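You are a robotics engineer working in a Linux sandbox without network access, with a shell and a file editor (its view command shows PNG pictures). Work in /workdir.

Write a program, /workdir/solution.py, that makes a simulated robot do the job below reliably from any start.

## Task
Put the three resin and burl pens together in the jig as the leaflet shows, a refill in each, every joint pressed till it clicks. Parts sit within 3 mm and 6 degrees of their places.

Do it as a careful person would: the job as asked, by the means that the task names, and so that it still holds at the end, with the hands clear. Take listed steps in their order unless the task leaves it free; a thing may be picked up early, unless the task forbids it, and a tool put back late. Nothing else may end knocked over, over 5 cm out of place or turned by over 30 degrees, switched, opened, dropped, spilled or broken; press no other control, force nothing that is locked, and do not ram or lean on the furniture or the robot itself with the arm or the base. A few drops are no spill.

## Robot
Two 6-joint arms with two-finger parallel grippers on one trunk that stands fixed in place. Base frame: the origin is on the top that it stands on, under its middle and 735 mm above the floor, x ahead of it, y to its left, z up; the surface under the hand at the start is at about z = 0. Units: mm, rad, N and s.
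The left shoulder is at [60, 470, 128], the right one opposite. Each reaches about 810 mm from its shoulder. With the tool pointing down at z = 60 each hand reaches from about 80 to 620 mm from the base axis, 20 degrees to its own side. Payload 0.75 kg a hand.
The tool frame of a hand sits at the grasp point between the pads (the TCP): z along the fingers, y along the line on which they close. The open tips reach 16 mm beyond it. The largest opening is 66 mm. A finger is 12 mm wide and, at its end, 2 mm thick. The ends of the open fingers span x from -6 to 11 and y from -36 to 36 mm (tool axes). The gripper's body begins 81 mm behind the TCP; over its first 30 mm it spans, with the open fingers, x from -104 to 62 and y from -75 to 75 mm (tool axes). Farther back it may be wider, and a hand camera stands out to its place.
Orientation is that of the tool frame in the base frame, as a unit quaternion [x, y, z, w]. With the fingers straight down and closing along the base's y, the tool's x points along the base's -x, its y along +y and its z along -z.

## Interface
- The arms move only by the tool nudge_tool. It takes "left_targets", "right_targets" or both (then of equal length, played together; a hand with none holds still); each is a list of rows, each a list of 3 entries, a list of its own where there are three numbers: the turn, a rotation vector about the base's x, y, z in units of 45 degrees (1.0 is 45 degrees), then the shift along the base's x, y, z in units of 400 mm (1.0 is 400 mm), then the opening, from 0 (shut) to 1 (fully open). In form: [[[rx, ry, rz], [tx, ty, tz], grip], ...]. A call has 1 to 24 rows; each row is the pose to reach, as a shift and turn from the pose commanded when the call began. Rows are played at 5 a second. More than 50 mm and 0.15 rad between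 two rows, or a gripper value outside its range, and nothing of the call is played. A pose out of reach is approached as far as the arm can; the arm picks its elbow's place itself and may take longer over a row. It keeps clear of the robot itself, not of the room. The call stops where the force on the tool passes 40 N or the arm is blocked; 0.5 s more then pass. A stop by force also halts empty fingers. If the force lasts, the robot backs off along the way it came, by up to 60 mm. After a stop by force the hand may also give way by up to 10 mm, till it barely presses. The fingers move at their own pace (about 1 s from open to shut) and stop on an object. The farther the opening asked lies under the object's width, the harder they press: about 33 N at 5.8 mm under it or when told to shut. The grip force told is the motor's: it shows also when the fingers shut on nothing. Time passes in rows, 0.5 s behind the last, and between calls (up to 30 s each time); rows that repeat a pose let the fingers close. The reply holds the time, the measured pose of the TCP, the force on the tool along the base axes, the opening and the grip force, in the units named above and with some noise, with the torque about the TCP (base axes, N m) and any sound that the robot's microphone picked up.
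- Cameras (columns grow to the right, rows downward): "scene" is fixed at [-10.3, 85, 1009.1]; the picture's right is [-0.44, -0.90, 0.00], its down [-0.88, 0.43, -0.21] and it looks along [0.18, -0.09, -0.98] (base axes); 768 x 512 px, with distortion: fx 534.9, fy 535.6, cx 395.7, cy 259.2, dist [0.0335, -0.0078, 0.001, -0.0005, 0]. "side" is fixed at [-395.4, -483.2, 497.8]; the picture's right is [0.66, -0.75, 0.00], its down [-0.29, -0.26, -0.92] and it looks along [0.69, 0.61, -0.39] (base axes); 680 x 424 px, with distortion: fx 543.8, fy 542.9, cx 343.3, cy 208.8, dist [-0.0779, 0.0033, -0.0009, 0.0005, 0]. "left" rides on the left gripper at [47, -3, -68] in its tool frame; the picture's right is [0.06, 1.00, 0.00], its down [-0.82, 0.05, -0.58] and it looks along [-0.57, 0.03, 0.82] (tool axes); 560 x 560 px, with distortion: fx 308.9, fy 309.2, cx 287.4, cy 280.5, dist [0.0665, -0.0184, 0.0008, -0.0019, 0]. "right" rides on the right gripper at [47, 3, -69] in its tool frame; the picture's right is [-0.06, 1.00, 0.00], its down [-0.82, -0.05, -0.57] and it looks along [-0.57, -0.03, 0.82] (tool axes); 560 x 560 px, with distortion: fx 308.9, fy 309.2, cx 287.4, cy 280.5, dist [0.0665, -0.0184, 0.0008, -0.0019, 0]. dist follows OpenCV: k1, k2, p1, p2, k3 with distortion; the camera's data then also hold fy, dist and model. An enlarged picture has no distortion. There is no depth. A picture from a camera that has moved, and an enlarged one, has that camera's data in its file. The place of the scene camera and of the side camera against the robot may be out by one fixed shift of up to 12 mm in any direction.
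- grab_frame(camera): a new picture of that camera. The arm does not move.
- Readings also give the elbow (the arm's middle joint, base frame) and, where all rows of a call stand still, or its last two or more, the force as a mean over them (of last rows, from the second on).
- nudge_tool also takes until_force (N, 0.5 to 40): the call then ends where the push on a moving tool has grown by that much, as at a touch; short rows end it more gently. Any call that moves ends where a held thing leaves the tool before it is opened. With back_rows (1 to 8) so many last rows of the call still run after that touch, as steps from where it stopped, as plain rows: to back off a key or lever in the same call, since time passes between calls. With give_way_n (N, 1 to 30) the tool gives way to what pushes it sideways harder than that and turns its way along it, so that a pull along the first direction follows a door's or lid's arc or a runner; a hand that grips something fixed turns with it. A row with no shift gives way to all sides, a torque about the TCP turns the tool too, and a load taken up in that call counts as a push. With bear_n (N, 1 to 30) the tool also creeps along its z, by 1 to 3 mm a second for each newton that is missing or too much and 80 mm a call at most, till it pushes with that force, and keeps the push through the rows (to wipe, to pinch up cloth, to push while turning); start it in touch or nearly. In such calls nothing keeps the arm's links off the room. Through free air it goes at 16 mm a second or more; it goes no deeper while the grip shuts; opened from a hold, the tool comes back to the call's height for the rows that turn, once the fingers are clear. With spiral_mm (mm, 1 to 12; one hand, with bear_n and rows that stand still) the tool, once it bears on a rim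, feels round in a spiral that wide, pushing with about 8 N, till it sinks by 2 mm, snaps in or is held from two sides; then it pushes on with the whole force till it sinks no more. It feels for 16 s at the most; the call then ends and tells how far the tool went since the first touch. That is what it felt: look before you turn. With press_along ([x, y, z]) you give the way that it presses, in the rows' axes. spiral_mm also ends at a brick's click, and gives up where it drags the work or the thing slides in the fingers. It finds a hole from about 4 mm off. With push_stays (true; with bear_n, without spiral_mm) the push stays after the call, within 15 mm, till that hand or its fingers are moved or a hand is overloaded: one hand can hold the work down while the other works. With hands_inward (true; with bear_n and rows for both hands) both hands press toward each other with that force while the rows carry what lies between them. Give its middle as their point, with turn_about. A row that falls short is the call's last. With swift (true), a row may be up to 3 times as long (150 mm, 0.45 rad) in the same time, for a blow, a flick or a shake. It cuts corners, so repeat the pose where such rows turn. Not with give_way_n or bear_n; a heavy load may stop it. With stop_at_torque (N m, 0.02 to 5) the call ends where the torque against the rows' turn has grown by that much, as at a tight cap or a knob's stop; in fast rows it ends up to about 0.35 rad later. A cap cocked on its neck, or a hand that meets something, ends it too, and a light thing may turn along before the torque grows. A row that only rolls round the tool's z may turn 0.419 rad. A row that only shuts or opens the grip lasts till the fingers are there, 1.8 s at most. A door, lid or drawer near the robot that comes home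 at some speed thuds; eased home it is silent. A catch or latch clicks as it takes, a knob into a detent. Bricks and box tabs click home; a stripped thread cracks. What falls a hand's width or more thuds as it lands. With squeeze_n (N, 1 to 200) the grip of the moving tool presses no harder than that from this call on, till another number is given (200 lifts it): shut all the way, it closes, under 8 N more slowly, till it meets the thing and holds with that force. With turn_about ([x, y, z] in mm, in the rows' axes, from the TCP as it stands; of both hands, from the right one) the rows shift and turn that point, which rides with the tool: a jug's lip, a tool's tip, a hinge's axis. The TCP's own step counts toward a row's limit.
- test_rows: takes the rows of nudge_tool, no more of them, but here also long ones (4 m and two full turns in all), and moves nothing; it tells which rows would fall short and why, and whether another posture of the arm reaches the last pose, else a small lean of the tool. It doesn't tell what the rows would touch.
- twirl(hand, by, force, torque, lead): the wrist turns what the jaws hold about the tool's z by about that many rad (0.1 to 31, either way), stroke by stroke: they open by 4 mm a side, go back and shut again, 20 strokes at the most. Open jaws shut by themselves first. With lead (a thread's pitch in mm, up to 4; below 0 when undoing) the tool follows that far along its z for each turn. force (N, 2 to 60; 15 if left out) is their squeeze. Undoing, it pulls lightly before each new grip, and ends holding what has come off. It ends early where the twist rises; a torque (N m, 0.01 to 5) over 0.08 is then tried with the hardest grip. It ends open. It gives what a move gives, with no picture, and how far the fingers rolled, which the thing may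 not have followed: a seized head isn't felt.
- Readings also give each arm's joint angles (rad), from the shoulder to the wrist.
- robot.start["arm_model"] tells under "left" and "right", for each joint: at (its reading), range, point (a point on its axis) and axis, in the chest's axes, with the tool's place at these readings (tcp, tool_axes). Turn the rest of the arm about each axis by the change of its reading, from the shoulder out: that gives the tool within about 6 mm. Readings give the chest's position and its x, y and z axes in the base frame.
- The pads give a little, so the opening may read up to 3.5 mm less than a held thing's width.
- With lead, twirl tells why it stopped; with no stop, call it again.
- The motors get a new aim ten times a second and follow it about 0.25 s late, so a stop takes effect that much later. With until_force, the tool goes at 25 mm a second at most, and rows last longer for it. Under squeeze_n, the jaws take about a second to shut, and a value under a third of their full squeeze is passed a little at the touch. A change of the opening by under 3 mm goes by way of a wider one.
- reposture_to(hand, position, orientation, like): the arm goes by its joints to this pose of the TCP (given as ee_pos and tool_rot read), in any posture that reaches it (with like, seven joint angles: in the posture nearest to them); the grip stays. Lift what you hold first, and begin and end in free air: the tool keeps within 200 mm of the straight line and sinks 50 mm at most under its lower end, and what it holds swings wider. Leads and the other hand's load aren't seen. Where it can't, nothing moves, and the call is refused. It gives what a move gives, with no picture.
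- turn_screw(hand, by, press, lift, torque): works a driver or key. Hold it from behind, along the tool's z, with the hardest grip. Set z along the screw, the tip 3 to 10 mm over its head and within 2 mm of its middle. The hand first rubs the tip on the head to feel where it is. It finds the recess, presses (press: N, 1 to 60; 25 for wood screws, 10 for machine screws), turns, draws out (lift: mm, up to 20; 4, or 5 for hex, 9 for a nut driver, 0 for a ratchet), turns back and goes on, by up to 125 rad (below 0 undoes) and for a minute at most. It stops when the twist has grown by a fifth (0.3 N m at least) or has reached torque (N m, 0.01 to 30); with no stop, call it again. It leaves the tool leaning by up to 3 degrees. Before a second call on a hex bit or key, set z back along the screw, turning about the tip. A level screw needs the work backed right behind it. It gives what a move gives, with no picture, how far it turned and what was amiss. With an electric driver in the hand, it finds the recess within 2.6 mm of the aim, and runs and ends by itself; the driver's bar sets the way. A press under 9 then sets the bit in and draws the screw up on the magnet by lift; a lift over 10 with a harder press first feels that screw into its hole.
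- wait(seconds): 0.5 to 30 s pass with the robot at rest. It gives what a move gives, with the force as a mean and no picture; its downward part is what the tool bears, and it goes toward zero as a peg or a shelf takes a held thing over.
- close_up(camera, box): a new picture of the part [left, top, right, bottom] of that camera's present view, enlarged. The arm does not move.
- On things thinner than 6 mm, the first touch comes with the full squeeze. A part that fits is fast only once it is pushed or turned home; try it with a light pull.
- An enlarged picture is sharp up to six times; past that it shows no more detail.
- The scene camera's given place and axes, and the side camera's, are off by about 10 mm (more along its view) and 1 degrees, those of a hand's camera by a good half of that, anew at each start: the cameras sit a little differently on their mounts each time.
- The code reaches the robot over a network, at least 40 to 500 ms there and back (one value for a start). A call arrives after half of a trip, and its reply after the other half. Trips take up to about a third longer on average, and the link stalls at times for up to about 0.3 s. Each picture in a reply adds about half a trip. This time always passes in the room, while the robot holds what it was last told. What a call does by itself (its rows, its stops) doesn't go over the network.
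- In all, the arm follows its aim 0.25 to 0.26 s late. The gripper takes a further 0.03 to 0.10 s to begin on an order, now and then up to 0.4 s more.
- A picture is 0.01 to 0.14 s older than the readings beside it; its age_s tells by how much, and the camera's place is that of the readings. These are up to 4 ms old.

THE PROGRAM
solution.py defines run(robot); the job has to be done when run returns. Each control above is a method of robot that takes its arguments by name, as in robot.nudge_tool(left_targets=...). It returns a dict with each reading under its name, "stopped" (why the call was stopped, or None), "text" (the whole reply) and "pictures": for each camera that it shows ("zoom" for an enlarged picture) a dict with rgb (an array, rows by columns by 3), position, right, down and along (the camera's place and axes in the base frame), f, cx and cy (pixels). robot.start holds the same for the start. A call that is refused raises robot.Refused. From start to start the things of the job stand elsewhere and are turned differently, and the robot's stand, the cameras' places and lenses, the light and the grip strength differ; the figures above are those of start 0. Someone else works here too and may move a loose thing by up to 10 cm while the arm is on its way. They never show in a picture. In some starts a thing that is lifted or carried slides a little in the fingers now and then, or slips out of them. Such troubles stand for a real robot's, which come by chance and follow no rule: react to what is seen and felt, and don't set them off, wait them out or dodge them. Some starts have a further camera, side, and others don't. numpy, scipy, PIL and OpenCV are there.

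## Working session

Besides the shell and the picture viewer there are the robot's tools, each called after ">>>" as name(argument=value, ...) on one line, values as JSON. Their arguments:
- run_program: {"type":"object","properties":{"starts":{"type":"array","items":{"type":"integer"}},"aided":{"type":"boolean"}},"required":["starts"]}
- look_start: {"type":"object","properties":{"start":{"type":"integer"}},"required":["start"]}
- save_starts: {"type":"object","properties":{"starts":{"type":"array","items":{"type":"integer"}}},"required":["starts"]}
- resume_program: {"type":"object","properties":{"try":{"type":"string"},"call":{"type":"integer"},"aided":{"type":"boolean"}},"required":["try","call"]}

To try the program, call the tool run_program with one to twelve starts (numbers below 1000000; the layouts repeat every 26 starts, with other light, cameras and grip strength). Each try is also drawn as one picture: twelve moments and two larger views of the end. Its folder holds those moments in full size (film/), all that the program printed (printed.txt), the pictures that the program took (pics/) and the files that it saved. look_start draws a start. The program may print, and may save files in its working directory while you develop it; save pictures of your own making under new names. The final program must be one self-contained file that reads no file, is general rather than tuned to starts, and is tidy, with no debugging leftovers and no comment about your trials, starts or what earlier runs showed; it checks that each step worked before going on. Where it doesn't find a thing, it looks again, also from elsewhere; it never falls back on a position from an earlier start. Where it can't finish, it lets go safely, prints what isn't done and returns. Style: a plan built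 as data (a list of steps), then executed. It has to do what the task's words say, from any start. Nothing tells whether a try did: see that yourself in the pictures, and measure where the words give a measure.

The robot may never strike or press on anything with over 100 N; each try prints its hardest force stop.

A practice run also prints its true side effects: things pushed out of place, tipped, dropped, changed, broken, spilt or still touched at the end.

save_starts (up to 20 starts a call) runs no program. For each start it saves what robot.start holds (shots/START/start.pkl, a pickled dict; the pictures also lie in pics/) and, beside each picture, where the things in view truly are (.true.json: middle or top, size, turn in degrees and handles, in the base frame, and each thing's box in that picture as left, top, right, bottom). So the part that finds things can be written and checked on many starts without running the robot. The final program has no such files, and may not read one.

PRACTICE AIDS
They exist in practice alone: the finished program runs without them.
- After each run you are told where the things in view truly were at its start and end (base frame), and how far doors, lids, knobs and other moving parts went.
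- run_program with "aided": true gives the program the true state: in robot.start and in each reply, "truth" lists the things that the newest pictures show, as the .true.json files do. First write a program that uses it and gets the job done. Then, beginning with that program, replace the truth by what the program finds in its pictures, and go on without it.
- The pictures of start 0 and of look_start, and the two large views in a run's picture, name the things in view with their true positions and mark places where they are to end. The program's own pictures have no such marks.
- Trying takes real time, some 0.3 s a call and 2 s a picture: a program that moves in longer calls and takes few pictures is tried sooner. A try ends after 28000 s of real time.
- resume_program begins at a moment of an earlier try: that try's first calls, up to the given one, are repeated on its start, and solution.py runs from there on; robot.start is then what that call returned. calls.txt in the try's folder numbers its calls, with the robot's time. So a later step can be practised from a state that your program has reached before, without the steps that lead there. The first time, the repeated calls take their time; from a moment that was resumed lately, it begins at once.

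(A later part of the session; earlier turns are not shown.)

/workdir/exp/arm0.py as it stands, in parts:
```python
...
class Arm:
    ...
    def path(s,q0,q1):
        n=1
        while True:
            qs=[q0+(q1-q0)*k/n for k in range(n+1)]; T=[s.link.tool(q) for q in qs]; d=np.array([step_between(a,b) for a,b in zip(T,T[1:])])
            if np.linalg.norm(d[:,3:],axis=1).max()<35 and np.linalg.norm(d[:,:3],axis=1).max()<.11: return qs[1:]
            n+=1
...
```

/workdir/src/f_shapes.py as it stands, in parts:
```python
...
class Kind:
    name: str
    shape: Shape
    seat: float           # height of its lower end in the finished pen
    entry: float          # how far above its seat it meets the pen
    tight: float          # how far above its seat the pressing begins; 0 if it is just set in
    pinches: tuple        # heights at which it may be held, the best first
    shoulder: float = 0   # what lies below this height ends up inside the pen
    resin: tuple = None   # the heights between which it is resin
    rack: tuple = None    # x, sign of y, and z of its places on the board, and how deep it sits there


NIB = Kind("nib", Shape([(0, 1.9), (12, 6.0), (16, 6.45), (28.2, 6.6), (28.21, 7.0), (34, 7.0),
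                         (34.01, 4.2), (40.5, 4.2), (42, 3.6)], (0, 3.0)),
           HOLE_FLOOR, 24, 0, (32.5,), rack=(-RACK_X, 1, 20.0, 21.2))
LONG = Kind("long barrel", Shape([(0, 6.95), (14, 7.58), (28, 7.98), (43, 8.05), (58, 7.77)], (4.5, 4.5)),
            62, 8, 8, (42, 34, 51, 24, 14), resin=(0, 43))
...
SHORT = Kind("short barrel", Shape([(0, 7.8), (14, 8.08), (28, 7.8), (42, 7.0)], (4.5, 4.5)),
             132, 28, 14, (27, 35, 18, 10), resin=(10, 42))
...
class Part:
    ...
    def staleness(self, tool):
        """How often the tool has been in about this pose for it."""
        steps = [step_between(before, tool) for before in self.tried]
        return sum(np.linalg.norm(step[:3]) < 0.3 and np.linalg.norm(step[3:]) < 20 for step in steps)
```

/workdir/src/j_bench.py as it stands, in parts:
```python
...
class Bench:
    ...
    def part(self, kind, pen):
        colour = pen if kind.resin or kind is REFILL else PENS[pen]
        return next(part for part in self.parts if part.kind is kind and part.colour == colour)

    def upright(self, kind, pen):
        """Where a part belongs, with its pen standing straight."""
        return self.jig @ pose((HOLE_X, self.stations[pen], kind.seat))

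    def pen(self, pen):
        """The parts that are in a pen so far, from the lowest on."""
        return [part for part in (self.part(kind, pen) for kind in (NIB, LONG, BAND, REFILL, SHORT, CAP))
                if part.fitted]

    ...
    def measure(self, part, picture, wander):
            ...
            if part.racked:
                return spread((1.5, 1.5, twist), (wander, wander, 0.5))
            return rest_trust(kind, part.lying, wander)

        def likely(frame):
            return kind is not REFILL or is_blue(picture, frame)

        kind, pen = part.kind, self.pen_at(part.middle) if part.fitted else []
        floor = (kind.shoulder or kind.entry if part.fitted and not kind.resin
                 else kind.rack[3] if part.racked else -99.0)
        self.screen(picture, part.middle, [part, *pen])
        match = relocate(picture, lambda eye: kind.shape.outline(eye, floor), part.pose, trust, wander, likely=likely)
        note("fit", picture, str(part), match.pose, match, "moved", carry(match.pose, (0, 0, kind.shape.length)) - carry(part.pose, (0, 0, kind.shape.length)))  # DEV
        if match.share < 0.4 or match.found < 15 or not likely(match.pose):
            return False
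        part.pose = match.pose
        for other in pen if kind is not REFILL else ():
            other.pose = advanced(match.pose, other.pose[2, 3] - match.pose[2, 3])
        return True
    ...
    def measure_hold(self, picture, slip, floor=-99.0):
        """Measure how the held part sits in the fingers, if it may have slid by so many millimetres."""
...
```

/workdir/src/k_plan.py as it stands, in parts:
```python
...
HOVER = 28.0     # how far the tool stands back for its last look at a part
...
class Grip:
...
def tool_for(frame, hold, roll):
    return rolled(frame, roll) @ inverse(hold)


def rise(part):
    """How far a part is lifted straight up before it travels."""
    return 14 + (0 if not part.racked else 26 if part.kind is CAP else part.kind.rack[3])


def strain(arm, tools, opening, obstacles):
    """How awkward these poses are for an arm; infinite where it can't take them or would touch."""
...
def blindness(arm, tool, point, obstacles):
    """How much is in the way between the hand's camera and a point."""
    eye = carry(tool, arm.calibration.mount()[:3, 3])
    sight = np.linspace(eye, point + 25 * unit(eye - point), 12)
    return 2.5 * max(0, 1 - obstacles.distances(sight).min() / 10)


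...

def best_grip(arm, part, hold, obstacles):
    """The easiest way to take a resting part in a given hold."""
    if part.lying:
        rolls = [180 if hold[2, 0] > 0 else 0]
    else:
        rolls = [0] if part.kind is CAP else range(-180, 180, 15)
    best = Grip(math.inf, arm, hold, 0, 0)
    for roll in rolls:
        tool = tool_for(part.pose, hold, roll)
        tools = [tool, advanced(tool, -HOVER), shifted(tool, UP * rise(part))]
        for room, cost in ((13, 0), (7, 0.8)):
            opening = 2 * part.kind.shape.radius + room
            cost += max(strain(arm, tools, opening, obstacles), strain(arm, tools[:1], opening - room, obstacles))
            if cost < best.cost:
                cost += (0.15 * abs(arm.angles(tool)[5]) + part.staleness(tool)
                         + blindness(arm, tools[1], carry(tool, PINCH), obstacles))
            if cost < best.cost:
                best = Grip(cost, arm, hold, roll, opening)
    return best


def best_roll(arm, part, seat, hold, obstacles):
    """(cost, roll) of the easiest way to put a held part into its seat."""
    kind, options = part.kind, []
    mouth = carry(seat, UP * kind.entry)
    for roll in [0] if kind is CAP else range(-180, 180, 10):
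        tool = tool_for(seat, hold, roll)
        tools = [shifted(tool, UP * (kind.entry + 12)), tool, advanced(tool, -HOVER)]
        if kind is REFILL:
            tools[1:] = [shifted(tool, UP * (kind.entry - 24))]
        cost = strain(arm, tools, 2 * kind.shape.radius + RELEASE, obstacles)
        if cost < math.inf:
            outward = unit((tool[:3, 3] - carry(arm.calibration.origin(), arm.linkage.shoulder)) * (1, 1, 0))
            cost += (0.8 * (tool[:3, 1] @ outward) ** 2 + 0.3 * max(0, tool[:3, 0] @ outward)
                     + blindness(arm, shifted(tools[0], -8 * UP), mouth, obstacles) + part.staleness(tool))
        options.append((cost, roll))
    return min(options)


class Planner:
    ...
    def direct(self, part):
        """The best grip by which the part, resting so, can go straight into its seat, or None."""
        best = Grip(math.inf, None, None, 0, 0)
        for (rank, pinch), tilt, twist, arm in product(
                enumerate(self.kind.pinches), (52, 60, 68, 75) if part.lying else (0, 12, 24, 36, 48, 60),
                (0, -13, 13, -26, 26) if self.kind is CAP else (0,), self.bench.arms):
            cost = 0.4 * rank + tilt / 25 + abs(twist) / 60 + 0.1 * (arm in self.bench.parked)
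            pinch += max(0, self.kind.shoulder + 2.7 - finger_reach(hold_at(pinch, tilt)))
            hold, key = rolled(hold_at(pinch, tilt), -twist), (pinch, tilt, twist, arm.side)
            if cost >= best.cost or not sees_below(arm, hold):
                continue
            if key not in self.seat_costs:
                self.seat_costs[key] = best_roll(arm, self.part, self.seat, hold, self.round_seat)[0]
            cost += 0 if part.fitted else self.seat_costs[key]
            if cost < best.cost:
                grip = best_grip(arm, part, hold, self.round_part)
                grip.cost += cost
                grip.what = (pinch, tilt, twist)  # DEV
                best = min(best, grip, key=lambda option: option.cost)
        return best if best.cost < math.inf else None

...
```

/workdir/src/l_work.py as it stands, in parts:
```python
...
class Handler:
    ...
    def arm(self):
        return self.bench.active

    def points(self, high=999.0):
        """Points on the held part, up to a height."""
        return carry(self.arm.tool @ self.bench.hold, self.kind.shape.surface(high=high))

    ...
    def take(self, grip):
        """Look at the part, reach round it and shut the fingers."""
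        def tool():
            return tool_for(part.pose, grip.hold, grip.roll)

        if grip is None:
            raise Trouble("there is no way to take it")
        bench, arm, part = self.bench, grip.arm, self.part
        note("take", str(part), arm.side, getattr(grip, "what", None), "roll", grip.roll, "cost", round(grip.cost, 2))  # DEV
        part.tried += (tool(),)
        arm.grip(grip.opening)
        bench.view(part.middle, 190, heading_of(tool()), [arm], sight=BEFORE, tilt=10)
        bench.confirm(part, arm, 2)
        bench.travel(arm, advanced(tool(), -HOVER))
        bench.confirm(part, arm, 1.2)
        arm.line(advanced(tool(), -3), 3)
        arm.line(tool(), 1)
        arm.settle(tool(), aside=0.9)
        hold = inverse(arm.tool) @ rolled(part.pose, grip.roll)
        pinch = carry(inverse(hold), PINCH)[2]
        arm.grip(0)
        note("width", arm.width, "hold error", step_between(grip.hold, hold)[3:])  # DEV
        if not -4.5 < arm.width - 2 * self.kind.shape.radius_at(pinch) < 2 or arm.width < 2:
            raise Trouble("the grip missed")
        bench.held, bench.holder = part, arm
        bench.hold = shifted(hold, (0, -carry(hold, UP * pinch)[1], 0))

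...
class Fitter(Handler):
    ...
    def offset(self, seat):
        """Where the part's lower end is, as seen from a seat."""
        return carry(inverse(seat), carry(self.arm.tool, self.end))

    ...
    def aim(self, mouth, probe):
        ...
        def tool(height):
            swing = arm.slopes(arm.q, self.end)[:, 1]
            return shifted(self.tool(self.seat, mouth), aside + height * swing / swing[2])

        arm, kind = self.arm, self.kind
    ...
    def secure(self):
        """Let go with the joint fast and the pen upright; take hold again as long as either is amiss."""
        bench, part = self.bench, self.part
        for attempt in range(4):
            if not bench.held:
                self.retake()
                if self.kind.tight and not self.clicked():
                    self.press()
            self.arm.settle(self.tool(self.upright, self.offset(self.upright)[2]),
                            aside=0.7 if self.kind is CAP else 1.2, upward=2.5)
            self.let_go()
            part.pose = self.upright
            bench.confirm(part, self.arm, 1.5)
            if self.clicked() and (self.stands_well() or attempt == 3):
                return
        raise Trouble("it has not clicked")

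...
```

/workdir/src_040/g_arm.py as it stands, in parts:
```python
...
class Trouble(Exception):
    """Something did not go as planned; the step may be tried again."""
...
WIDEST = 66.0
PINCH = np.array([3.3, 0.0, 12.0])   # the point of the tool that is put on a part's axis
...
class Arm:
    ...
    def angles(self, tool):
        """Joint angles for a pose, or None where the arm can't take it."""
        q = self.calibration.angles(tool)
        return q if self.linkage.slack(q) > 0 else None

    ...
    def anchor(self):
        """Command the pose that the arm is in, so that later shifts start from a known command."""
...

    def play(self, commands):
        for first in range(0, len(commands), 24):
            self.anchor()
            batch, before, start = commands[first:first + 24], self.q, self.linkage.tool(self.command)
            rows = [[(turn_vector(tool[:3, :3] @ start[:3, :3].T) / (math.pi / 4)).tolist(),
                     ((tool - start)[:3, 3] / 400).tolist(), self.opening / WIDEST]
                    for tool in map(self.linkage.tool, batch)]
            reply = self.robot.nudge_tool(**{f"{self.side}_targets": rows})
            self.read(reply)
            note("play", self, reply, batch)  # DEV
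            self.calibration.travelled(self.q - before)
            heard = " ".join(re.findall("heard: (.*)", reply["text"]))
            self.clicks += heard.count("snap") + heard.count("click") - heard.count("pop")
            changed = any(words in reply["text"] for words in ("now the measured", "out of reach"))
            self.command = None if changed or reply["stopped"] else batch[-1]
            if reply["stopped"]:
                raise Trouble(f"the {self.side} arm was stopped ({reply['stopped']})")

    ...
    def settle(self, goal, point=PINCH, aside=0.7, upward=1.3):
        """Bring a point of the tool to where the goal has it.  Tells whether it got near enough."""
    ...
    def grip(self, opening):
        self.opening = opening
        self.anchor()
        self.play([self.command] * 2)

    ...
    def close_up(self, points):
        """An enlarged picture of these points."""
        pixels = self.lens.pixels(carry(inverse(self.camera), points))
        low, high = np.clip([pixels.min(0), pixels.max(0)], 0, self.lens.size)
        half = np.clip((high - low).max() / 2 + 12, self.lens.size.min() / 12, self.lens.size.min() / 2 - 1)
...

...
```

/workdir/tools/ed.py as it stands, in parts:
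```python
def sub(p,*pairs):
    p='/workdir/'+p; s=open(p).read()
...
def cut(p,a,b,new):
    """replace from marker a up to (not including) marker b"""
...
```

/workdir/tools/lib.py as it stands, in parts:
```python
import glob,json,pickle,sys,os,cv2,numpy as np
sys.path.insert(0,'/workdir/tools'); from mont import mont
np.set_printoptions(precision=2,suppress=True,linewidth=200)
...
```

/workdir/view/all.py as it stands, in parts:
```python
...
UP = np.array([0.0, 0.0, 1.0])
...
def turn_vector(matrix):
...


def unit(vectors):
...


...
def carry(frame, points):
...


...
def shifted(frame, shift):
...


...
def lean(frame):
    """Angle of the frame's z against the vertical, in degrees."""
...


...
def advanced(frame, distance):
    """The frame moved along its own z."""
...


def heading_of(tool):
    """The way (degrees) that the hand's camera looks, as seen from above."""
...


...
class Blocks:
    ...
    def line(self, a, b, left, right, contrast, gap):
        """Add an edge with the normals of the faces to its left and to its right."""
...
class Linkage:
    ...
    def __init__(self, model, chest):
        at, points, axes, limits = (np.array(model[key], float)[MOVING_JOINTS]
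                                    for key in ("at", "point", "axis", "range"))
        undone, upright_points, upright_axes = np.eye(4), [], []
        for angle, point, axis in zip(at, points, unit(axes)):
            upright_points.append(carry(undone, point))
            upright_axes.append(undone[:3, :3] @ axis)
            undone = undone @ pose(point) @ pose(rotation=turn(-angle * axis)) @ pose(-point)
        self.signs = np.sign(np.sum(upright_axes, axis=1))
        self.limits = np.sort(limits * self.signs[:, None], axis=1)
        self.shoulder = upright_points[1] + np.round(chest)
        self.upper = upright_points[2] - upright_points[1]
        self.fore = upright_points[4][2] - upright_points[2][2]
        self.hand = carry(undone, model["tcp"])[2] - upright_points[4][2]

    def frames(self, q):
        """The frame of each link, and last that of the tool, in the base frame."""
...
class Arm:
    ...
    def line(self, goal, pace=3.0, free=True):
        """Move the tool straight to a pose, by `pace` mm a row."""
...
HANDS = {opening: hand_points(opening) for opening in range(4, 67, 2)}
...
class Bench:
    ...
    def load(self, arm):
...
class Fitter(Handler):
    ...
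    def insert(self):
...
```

```bash
cd /workdir && cat > tools/t10.py <<'EOF'
import sys; sys.path.insert(0,'/workdir/tools')
from lib import *
import re,collections
D=pickle.load(open('/workdir/runs/043_start1/body.pkl','rb'))
print(collections.Counter(re.sub(r'[\d.]+','#',t)[:150] for _,_,t in D).most_common(8))
link=LINK['right']; pts,room=HANDS[30]
for name,c in (('shoulder',link.shoulder*(1,1,0)),('trunk',np.zeros(3))):
    S=[]
    for i,(T,q,t) in enumerate(D):
        if (i%5<3)!=(name=='shoulder') or 'row 1' in t: continue
        hit='robot\'s' in t
        if not hit and 'short' in t: continue
        fr=link.frames(q); P=np.vstack([carry(T,pts),np.linspace(fr[2][:3,3],fr[3][:3,3],9)])
        S.append((hit,P-c,np.r_[room,np.full(9,42.)],q,t,T))
    print(name,len(S),sum(s[0] for s in S))
    best=[]
    for h in (60,100,130,150,170,190,210,250,300,700):
      for nb in (0,1):
        g=np.array([(np.hypot(np.hypot(s[1][:,0],s[1][:,1]),np.maximum(s[1][:,2]-h,0))-s[2])[:len(s[2])-9*nb].min() for s in S]); hit=np.array([s[0] for s in S])
        errs=[((g<r)!=hit).sum() for r in range(20,140)]; r=20+int(np.argmin(errs))
        print(h,nb,'best r',r,'errs',min(errs),'hits max',np.sort(g[hit])[-4:].round(),'free min',np.sort(g[~hit])[:4].round())
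EOF
python3 tools/t10.py
```

```text
[('every row is in reach', 317), ("right hand would fall short: row # (row #: the arm would meet the robot's body; short by # mm and # rad; no clear posture reaches the last pose from h", 140), ('right hand would fall short: row #, # (row #: joint # at its end (# is at the shoulder); short by # mm and # rad; another posture of the arm reaches t', 34), ('right hand would fall short: row #, # (row #: joint # at its end (# is at the shoulder); short by # mm and # rad; no clear posture reaches the last po', 8), ("right hand would fall short: row # (row #: the arm would meet the robot's body; short by # mm and # rad; another posture of the arm reaches the last p", 1)]
shoulder 287 124
60 0 best r 102 errs 36 hits max [110. 111. 113. 117.] free min [73. 75. 77. 82.]
60 1 best r 102 errs 36 hits max [110. 111. 113. 117.] free min [73. 75. 77. 82.]
100 0 best r 91 errs 41 hits max [ 94.  94.  96. 106.] free min [50. 56. 58. 64.]
100 1 best r 91 errs 41 hits max [ 94.  94.  96. 106.] free min [50. 56. 58. 64.]
130 0 best r 80 errs 44 hits max [ 90.  94.  94. 104.] free min [37. 41. 46. 47.]
130 1 best r 80 errs 44 hits max [ 90.  94.  94. 104.] free min [37. 41. 46. 47.]
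150 0 best r 79 errs 52 hits max [ 90.  90.  94. 100.] free min [30. 35. 38. 42.]
150 1 best r 79 errs 51 hits max [ 90.  90.  94. 100.] free min [30. 35. 38. 42.]
170 0 best r 79 errs 60 hits max [90. 90. 94. 98.] free min [30. 32. 33. 38.]
170 1 best r 79 errs 60 hits max [90. 90. 94. 98.] free min [30. 32. 33. 38.]
190 0 best r 79 errs 64 hits max [90. 90. 94. 98.] free min [26. 26. 30. 32.]
190 1 best r 79 errs 64 hits max [90. 90. 94. 98.] free min [26. 26. 30. 32.]
210 0 best r 78 errs 66 hits max [87. 90. 94. 98.] free min [18. 19. 20. 20.]
210 1 best r 79 errs 68 hits max [90. 90. 94. 98.] free min [20. 20. 22. 23.]
250 0 best r 40 errs 68 hits max [70. 71. 86. 98.] free min [-14. -14. -11.   1.]
250 1 best r 79 errs 70 hits max [90. 90. 94. 98.] free min [10. 16. 17. 21.]
300 0 best r 20 errs 84 hits max [40. 53. 66. 71.] free min [-39. -38. -38. -34.]
300 1 best r 78 errs 72 hits max [90. 90. 94. 98.] free min [-1.  7.  7. 17.]
700 0 best r 20 errs 162 hits max [-26. -25.   2.  14.] free min [-42. -42. -41. -41.]
700 1 best r 78 errs 72 hits max [90. 90. 94. 98.] free min [-4.  7.  7. 17.]
trunk 171 17
60 0 best r 44 errs 7 hits max [53. 73. 73. 77.] free min [39. 45. 45. 46.]
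60 1 best r 44 errs 7 hits max [53. 73. 73. 77.] free min [39. 45. 45. 46.]
100 0 best r 20 errs 11 hits max [34. 34. 48. 61.] free min [17. 18. 19. 20.]
100 1 best r 20 errs 11 hits max [34. 34. 48. 61.] free min [17. 18. 19. 20.]
130 0 best r 20 errs 19 hits max [ 7. 30. 36. 47.] free min [ 7.  9. 10. 10.]
130 1 best r 20 errs 19 hits max [ 7. 30. 36. 47.] free min [ 7.  9. 10. 10.]
150 0 best r 20 errs 21 hits max [ 5. 25. 27. 47.] free min [1. 1. 6. 6.]
150 1 best r 20 errs 21 hits max [ 5. 25. 29. 47.] free min [1. 1. 6. 6.]
170 0 best r 20 errs 22 hits max [ 5. 10. 24. 47.] free min [-2.  1.  1.  3.]
170 1 best r 20 errs 23 hits max [ 5. 24. 29. 47.] free min [-2.  1.  1.  3.]
190 0 best r 20 errs 22 hits max [ 4.  5. 24. 47.] free min [-2. -1. -0.  1.]
190 1 best r 20 errs 23 hits max [ 5. 24. 29. 47.] free min [-2. -1. -0.  1.]
210 0 best r 20 errs 25 hits max [ 4.  5. 24. 47.] free min [-3. -2. -1. -1.]
210 1 best r 20 errs 26 hits max [ 5. 24. 29. 47.] free min [-3. -2. -1. -0.]
250 0 best r 20 errs 28 hits max [ 4.  5. 24. 47.] free min [-26. -11.  -3.  -2.]
250 1 best r 20 errs 29 hits max [ 5. 24. 29. 47.] free min [-3. -2. -1. -0.]
300 0 best r 20 errs 29 hits max [ 4.  5. 24. 47.] free min [-26. -11.  -9.  -3.]
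300 1 best r 20 errs 30 hits max [ 5. 24. 29. 47.] free min [-3. -2. -1. -1.]
700 0 best r 20 errs 31 hits max [ 4.  5. 24. 47.] free min [-26. -11.  -9.  -3.]
700 1 best r 20 errs 32 hits max [ 5. 24. 29. 47.] free min [-3. -2. -1. -1.]
```

```bash
cd /workdir && cat > tools/t11.py <<'EOF'
import sys; sys.path.insert(0,'/workdir/tools')
from lib import *
import re
from scipy.optimize import differential_evolution as de
D=pickle.load(open('/workdir/runs/043_start1/body.pkl','rb'))
link=LINK['right']; ims=[]
for name,c in (('shoulder',link.shoulder*(1,1,0)),('trunk',np.zeros(3))):
    S=[(T,q,"robot's" in t) for i,(T,q,t) in enumerate(D) if (i%5<3)==(name=='shoulder') and 'row 1' not in t and 'joint' not in t]
    for mode in range(2):
        im=np.full((500,500,3),255,np.uint8)
        for T,q,hit in S:
            d=T[:3,3]-c; r=np.hypot(*d[:2]); rel=(heading_of(T)-np.degrees(np.arctan2(d[1],d[0]))+180)%360-180
            xy=((r-60)*3,480-d[2]*2) if mode==0 else ((r-60)*3,250-rel*1.3)
            if mode==1 and d[2]>100: continue
            cv2.circle(im,(int(xy[0]),int(xy[1])),3+int((180-lean(T))/8),(0,0,255) if hit else (0,160,0),-1 if lean(T)>175 else 1)
        for r in (100,150,200): cv2.line(im,((r-60)*3,0),((r-60)*3,500),(200,200,200))
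        ims.append(im)
cv2.imwrite('/workdir/view/m.png',np.vstack([np.hstack(ims[:2]),np.hstack(ims[2:])]))
EOF
python3 tools/t11.py
```

```text
(no output)
```

View /workdir/view/m.png

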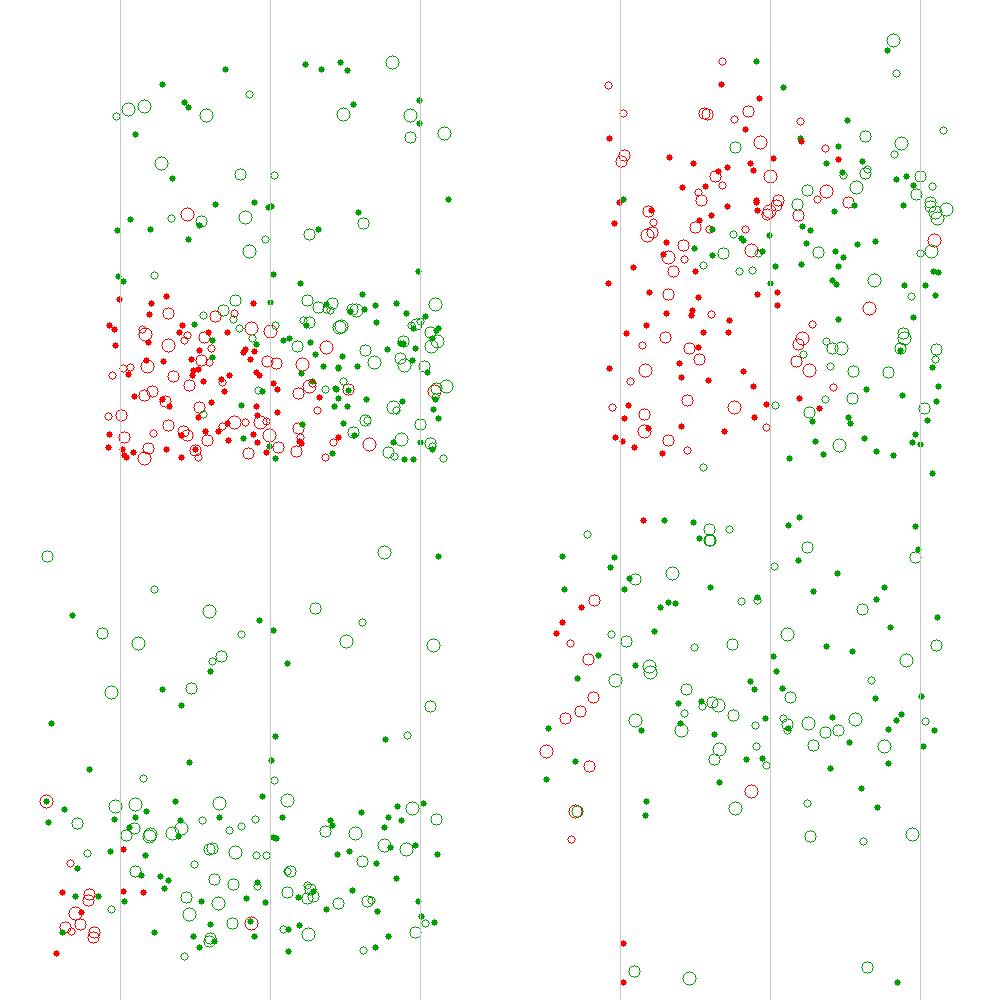

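```bash
cd /workdir && cat > tools/t11.py <<'EOF'
import sys; sys.path.insert(0,'/workdir/tools')
from lib import *
import re
from scipy.optimize import differential_evolution as de
D=pickle.load(open('/workdir/runs/043_start1/body.pkl','rb'))
link=LINK['right']; c=link.shoulder*(1,1,0); pts,room=HANDS[30]
S=[(T,q,"robot's" in t) for i,(T,q,t) in enumerate(D) if (i%5<3) and 'row 1' not in t and 'joint' not in t]
P=np.array([carry(T,pts)-c for T,_,_ in S]).astype(np.float32); hit=np.array([s[2] for s in S]); room=room.astype(np.float32)
def gap(x):
    b=np.abs(P-np.float32([0,x[4],0]))-np.float32(x[:3])
    return (np.linalg.norm(np.maximum(b,0),axis=2)+np.minimum(b.max(2),0)-room).min(1)-x[3]
def loss(x):
    g=gap(x); return np.log1p(np.exp(np.clip(np.where(hit,g,-g)/4,-30,3))).sum()
r=de(loss,[(0,150),(0,150),(0,200),(0,100),(-40,40)],maxiter=25,popsize=8,seed=1,polish=False); g=gap(r.x)
print(r.x,r.fun,((g<0)!=hit).sum(),np.sort(g[hit])[-12:].round(),np.sort(g[~hit])[:12].round())
for k in np.r_[np.argsort(-np.where(hit,g,-99))[:6],np.argsort(np.where(hit,99,g))[:6]]: print(hit[k],g[k].round(),(S[k][0][:3,3]-c).round(),round(heading_of(S[k][0])),round(180-lean(S[k][0])),S[k][1])
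EOF
python3 tools/t11.py
```

```text
[ 48.91  76.8    7.36  86.18 -39.05] 54.05702118828884 25 [ 0.  0.  0.  1.  1.  1.  1.  1.  3.  7.  8. 41.] [-14. -12. -10.  -9.  -9.  -8.  -8.  -8.  -6.  -5.  -4.  -1.]
True 41.0 [117.  37. 133.] -7 36 [ 1.57 -1.14  2.75 -0.62  1.61  1.69]
True 8.0 [134.  54.  88.] 83 0 [ 0.38 -0.64  2.61  0.    1.17 -1.06]
True 7.0 [138.   5.  83.] 102 12 [-0.24 -0.59  2.62  0.2   1.22 -2.1 ]
True 3.0 [ 50. 142.  74.] 127 36 [ 0.38 -0.57  2.77  0.65  1.21 -2.16]
True 1.0 [129. -28.  82.] 44 24 [-0.88 -0.76  2.75  0.45  1.22 -1.81]
True 1.0 [155. -55.  48.] -77 12 [-0.1  -0.52  2.71 -0.25  0.9   1.4 ]
False -14.0 [ 69. 135.  11.] 50 0 [ 1.1  -0.37  2.76  0.    0.75  0.23]
False -12.0 [ 73. 121.  21.] 66 0 [ 1.03 -0.46  2.77  0.    0.83 -0.12]
False -10.0 [ 75. 129.  17.] 71 0 [ 1.04 -0.41  2.76  0.    0.79 -0.2 ]
False -9.0 [199. -63.  47.] 14 36 [-0.82 -0.48  2.84  0.95  0.68 -1.79]
False -9.0 [139.  20.  37.] 17 0 [ 0.15 -0.53  2.74  0.    0.92 -0.15]
False -8.0 [ 41. 121.  33.] -96 12 [ 1.3  -0.37  2.68 -0.04  1.04  3.  ]
```

```bash
cd /workdir && python3 - <<'EOF'
import sys; sys.path.insert(0,'tools')
from ed import *
G='src/g_arm.py'
sub(G,'''    def play(self, commands):
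        for first in range(0, len(commands), 24):
            self.anchor()
            batch, before, start = commands[first:first + 24], self.q, self.linkage.tool(self.command)
            rows = [[(turn_vector(tool[:3, :3] @ start[:3, :3].T) / (math.pi / 4)).tolist(),
                     ((tool - start)[:3, 3] / 400).tolist(), self.opening / WIDEST]
                    for tool in map(self.linkage.tool, batch)]
            reply = self.robot.nudge_tool(**{f"{self.side}_targets": rows})
''','''    def rows(self, tools):
        """The argument that asks the robot for these poses, which are in its own frame."""
        start = self.linkage.tool(self.q if self.command is None else self.command)
        return {f"{self.side}_targets": [[(turn_vector(tool[:3, :3] @ start[:3, :3].T) / (math.pi / 4)).tolist(),
                                          ((tool - start)[:3, 3] / 400).tolist(), self.opening / WIDEST]
                                         for tool in tools]}

    def fouls(self, tool):
        """Whether the robot finds a pose too near the foot of this arm."""
        goal = self.linkage.tool(self.angles(tool))
        outward = (goal[:3, 3] - self.linkage.shoulder) * (1, 1, 0)
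        if np.linalg.norm(outward) > 230 or goal[2, 3] > 150:
            return False
        tools = [shifted(goal, share * (unit(outward) + UP)) for share in (90, -5)]
        return "robot's body" in self.robot.test_rows(**self.rows(tools))["text"]

    def play(self, commands):
        for first in range(0, len(commands), 24):
            self.anchor()
            batch, before = commands[first:first + 24], self.q
            reply = self.robot.nudge_tool(**self.rows(map(self.linkage.tool, batch)))
''')
K='src/k_plan.py'
sub(K,'''def best_grip(arm, part, hold, obstacles):
    """The easiest way to take a resting part in a given hold."""''','''def best_grip(arm, part, hold, obstacles, limit=math.inf):
    """The easiest way to take a resting part in a given hold, if there is one below a limit of cost."""''')
cut(K,'    best = Grip(math.inf, arm, hold, 0, 0)','def best_roll(','''    grips = []
    for roll in rolls:
        tool = tool_for(part.pose, hold, roll)
        tools = [tool, advanced(tool, -HOVER), shifted(tool, UP * rise(part))]
        for room, cost in ((13, 0), (7, 0.8)):
            opening = 2 * part.kind.shape.radius + room
            cost += max(strain(arm, tools, opening, obstacles), strain(arm, tools[:1], opening - room, obstacles))
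            if cost < limit:
                cost += (0.15 * abs(arm.angles(tool)[5]) + part.staleness(tool)
                         + blindness(arm, tools[1], carry(tool, PINCH), obstacles))
                grips.append(Grip(cost, arm, hold, roll, opening))
                break
    return next((grip for grip in sorted(grips, key=lambda grip: grip.cost)
                 if grip.cost < limit and not arm.fouls(tool_for(part.pose, hold, grip.roll))),
                Grip(math.inf, arm, hold, 0, 0))


''')
sub(K,'''                grips.append(Grip(cost, arm, hold, roll, opening))
                break
''','''                grips.append(Grip(cost, arm, hold, roll, opening))
''','grip = best_grip(arm, part, hold, self.round_part)\n                grip.cost','grip = best_grip(arm, part, hold, self.round_part, best.cost - cost)\n                grip.cost')
sub('src/f_shapes.py','''    rack: tuple = None    # x, sign of y, and z of its places on the board, and how deep it sits there
''','''    rack: tuple = None    # x, sign of y, and z of its places on the board, and how deep it sits there

    @property
    def sunk(self):
        """The height below which it is hidden in its pen."""
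        return -99.0 if self.resin else self.shoulder or self.entry
''')
sub('src/j_bench.py','''        floor = (kind.shoulder or kind.entry if part.fitted and not kind.resin
                 else kind.rack[3] if part.racked else -99.0)
''','''        floor = kind.sunk if part.fitted else kind.rack[3] if part.racked else -99.0
''')
L='src/l_work.py'
sub(L,'''        arm.settle(tool(), aside=0.9)
''','''        if not arm.settle(tool(), aside=0.9) and np.linalg.norm((arm.tool - tool())[:3, 3]) > 3:
            raise Trouble("the hand does not get there")
''','''            return shifted(self.tool(self.seat, mouth), aside + height * swing / swing[2])
''','''            # Round the refill, the short barrel can bring a toppled pen back upright.
            righting = kind is SHORT and mouth == kind.tight and tries < 2 and lean(self.seat) > 1.2
            return shifted(self.tool(self.upright if righting else self.seat, mouth),
                           aside + height * swing / swing[2])
''','''            self.arm.settle(self.tool(self.upright, self.offset(self.upright)[2]),
''','''            bench.measure_hold(self.arm.close_up(self.points()), 1.0, self.kind.sunk)
            self.arm.settle(self.tool(self.upright, self.offset(self.upright)[2]),
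''')
EOF
python3 tools/mk.py
```

```text
(no output)
```

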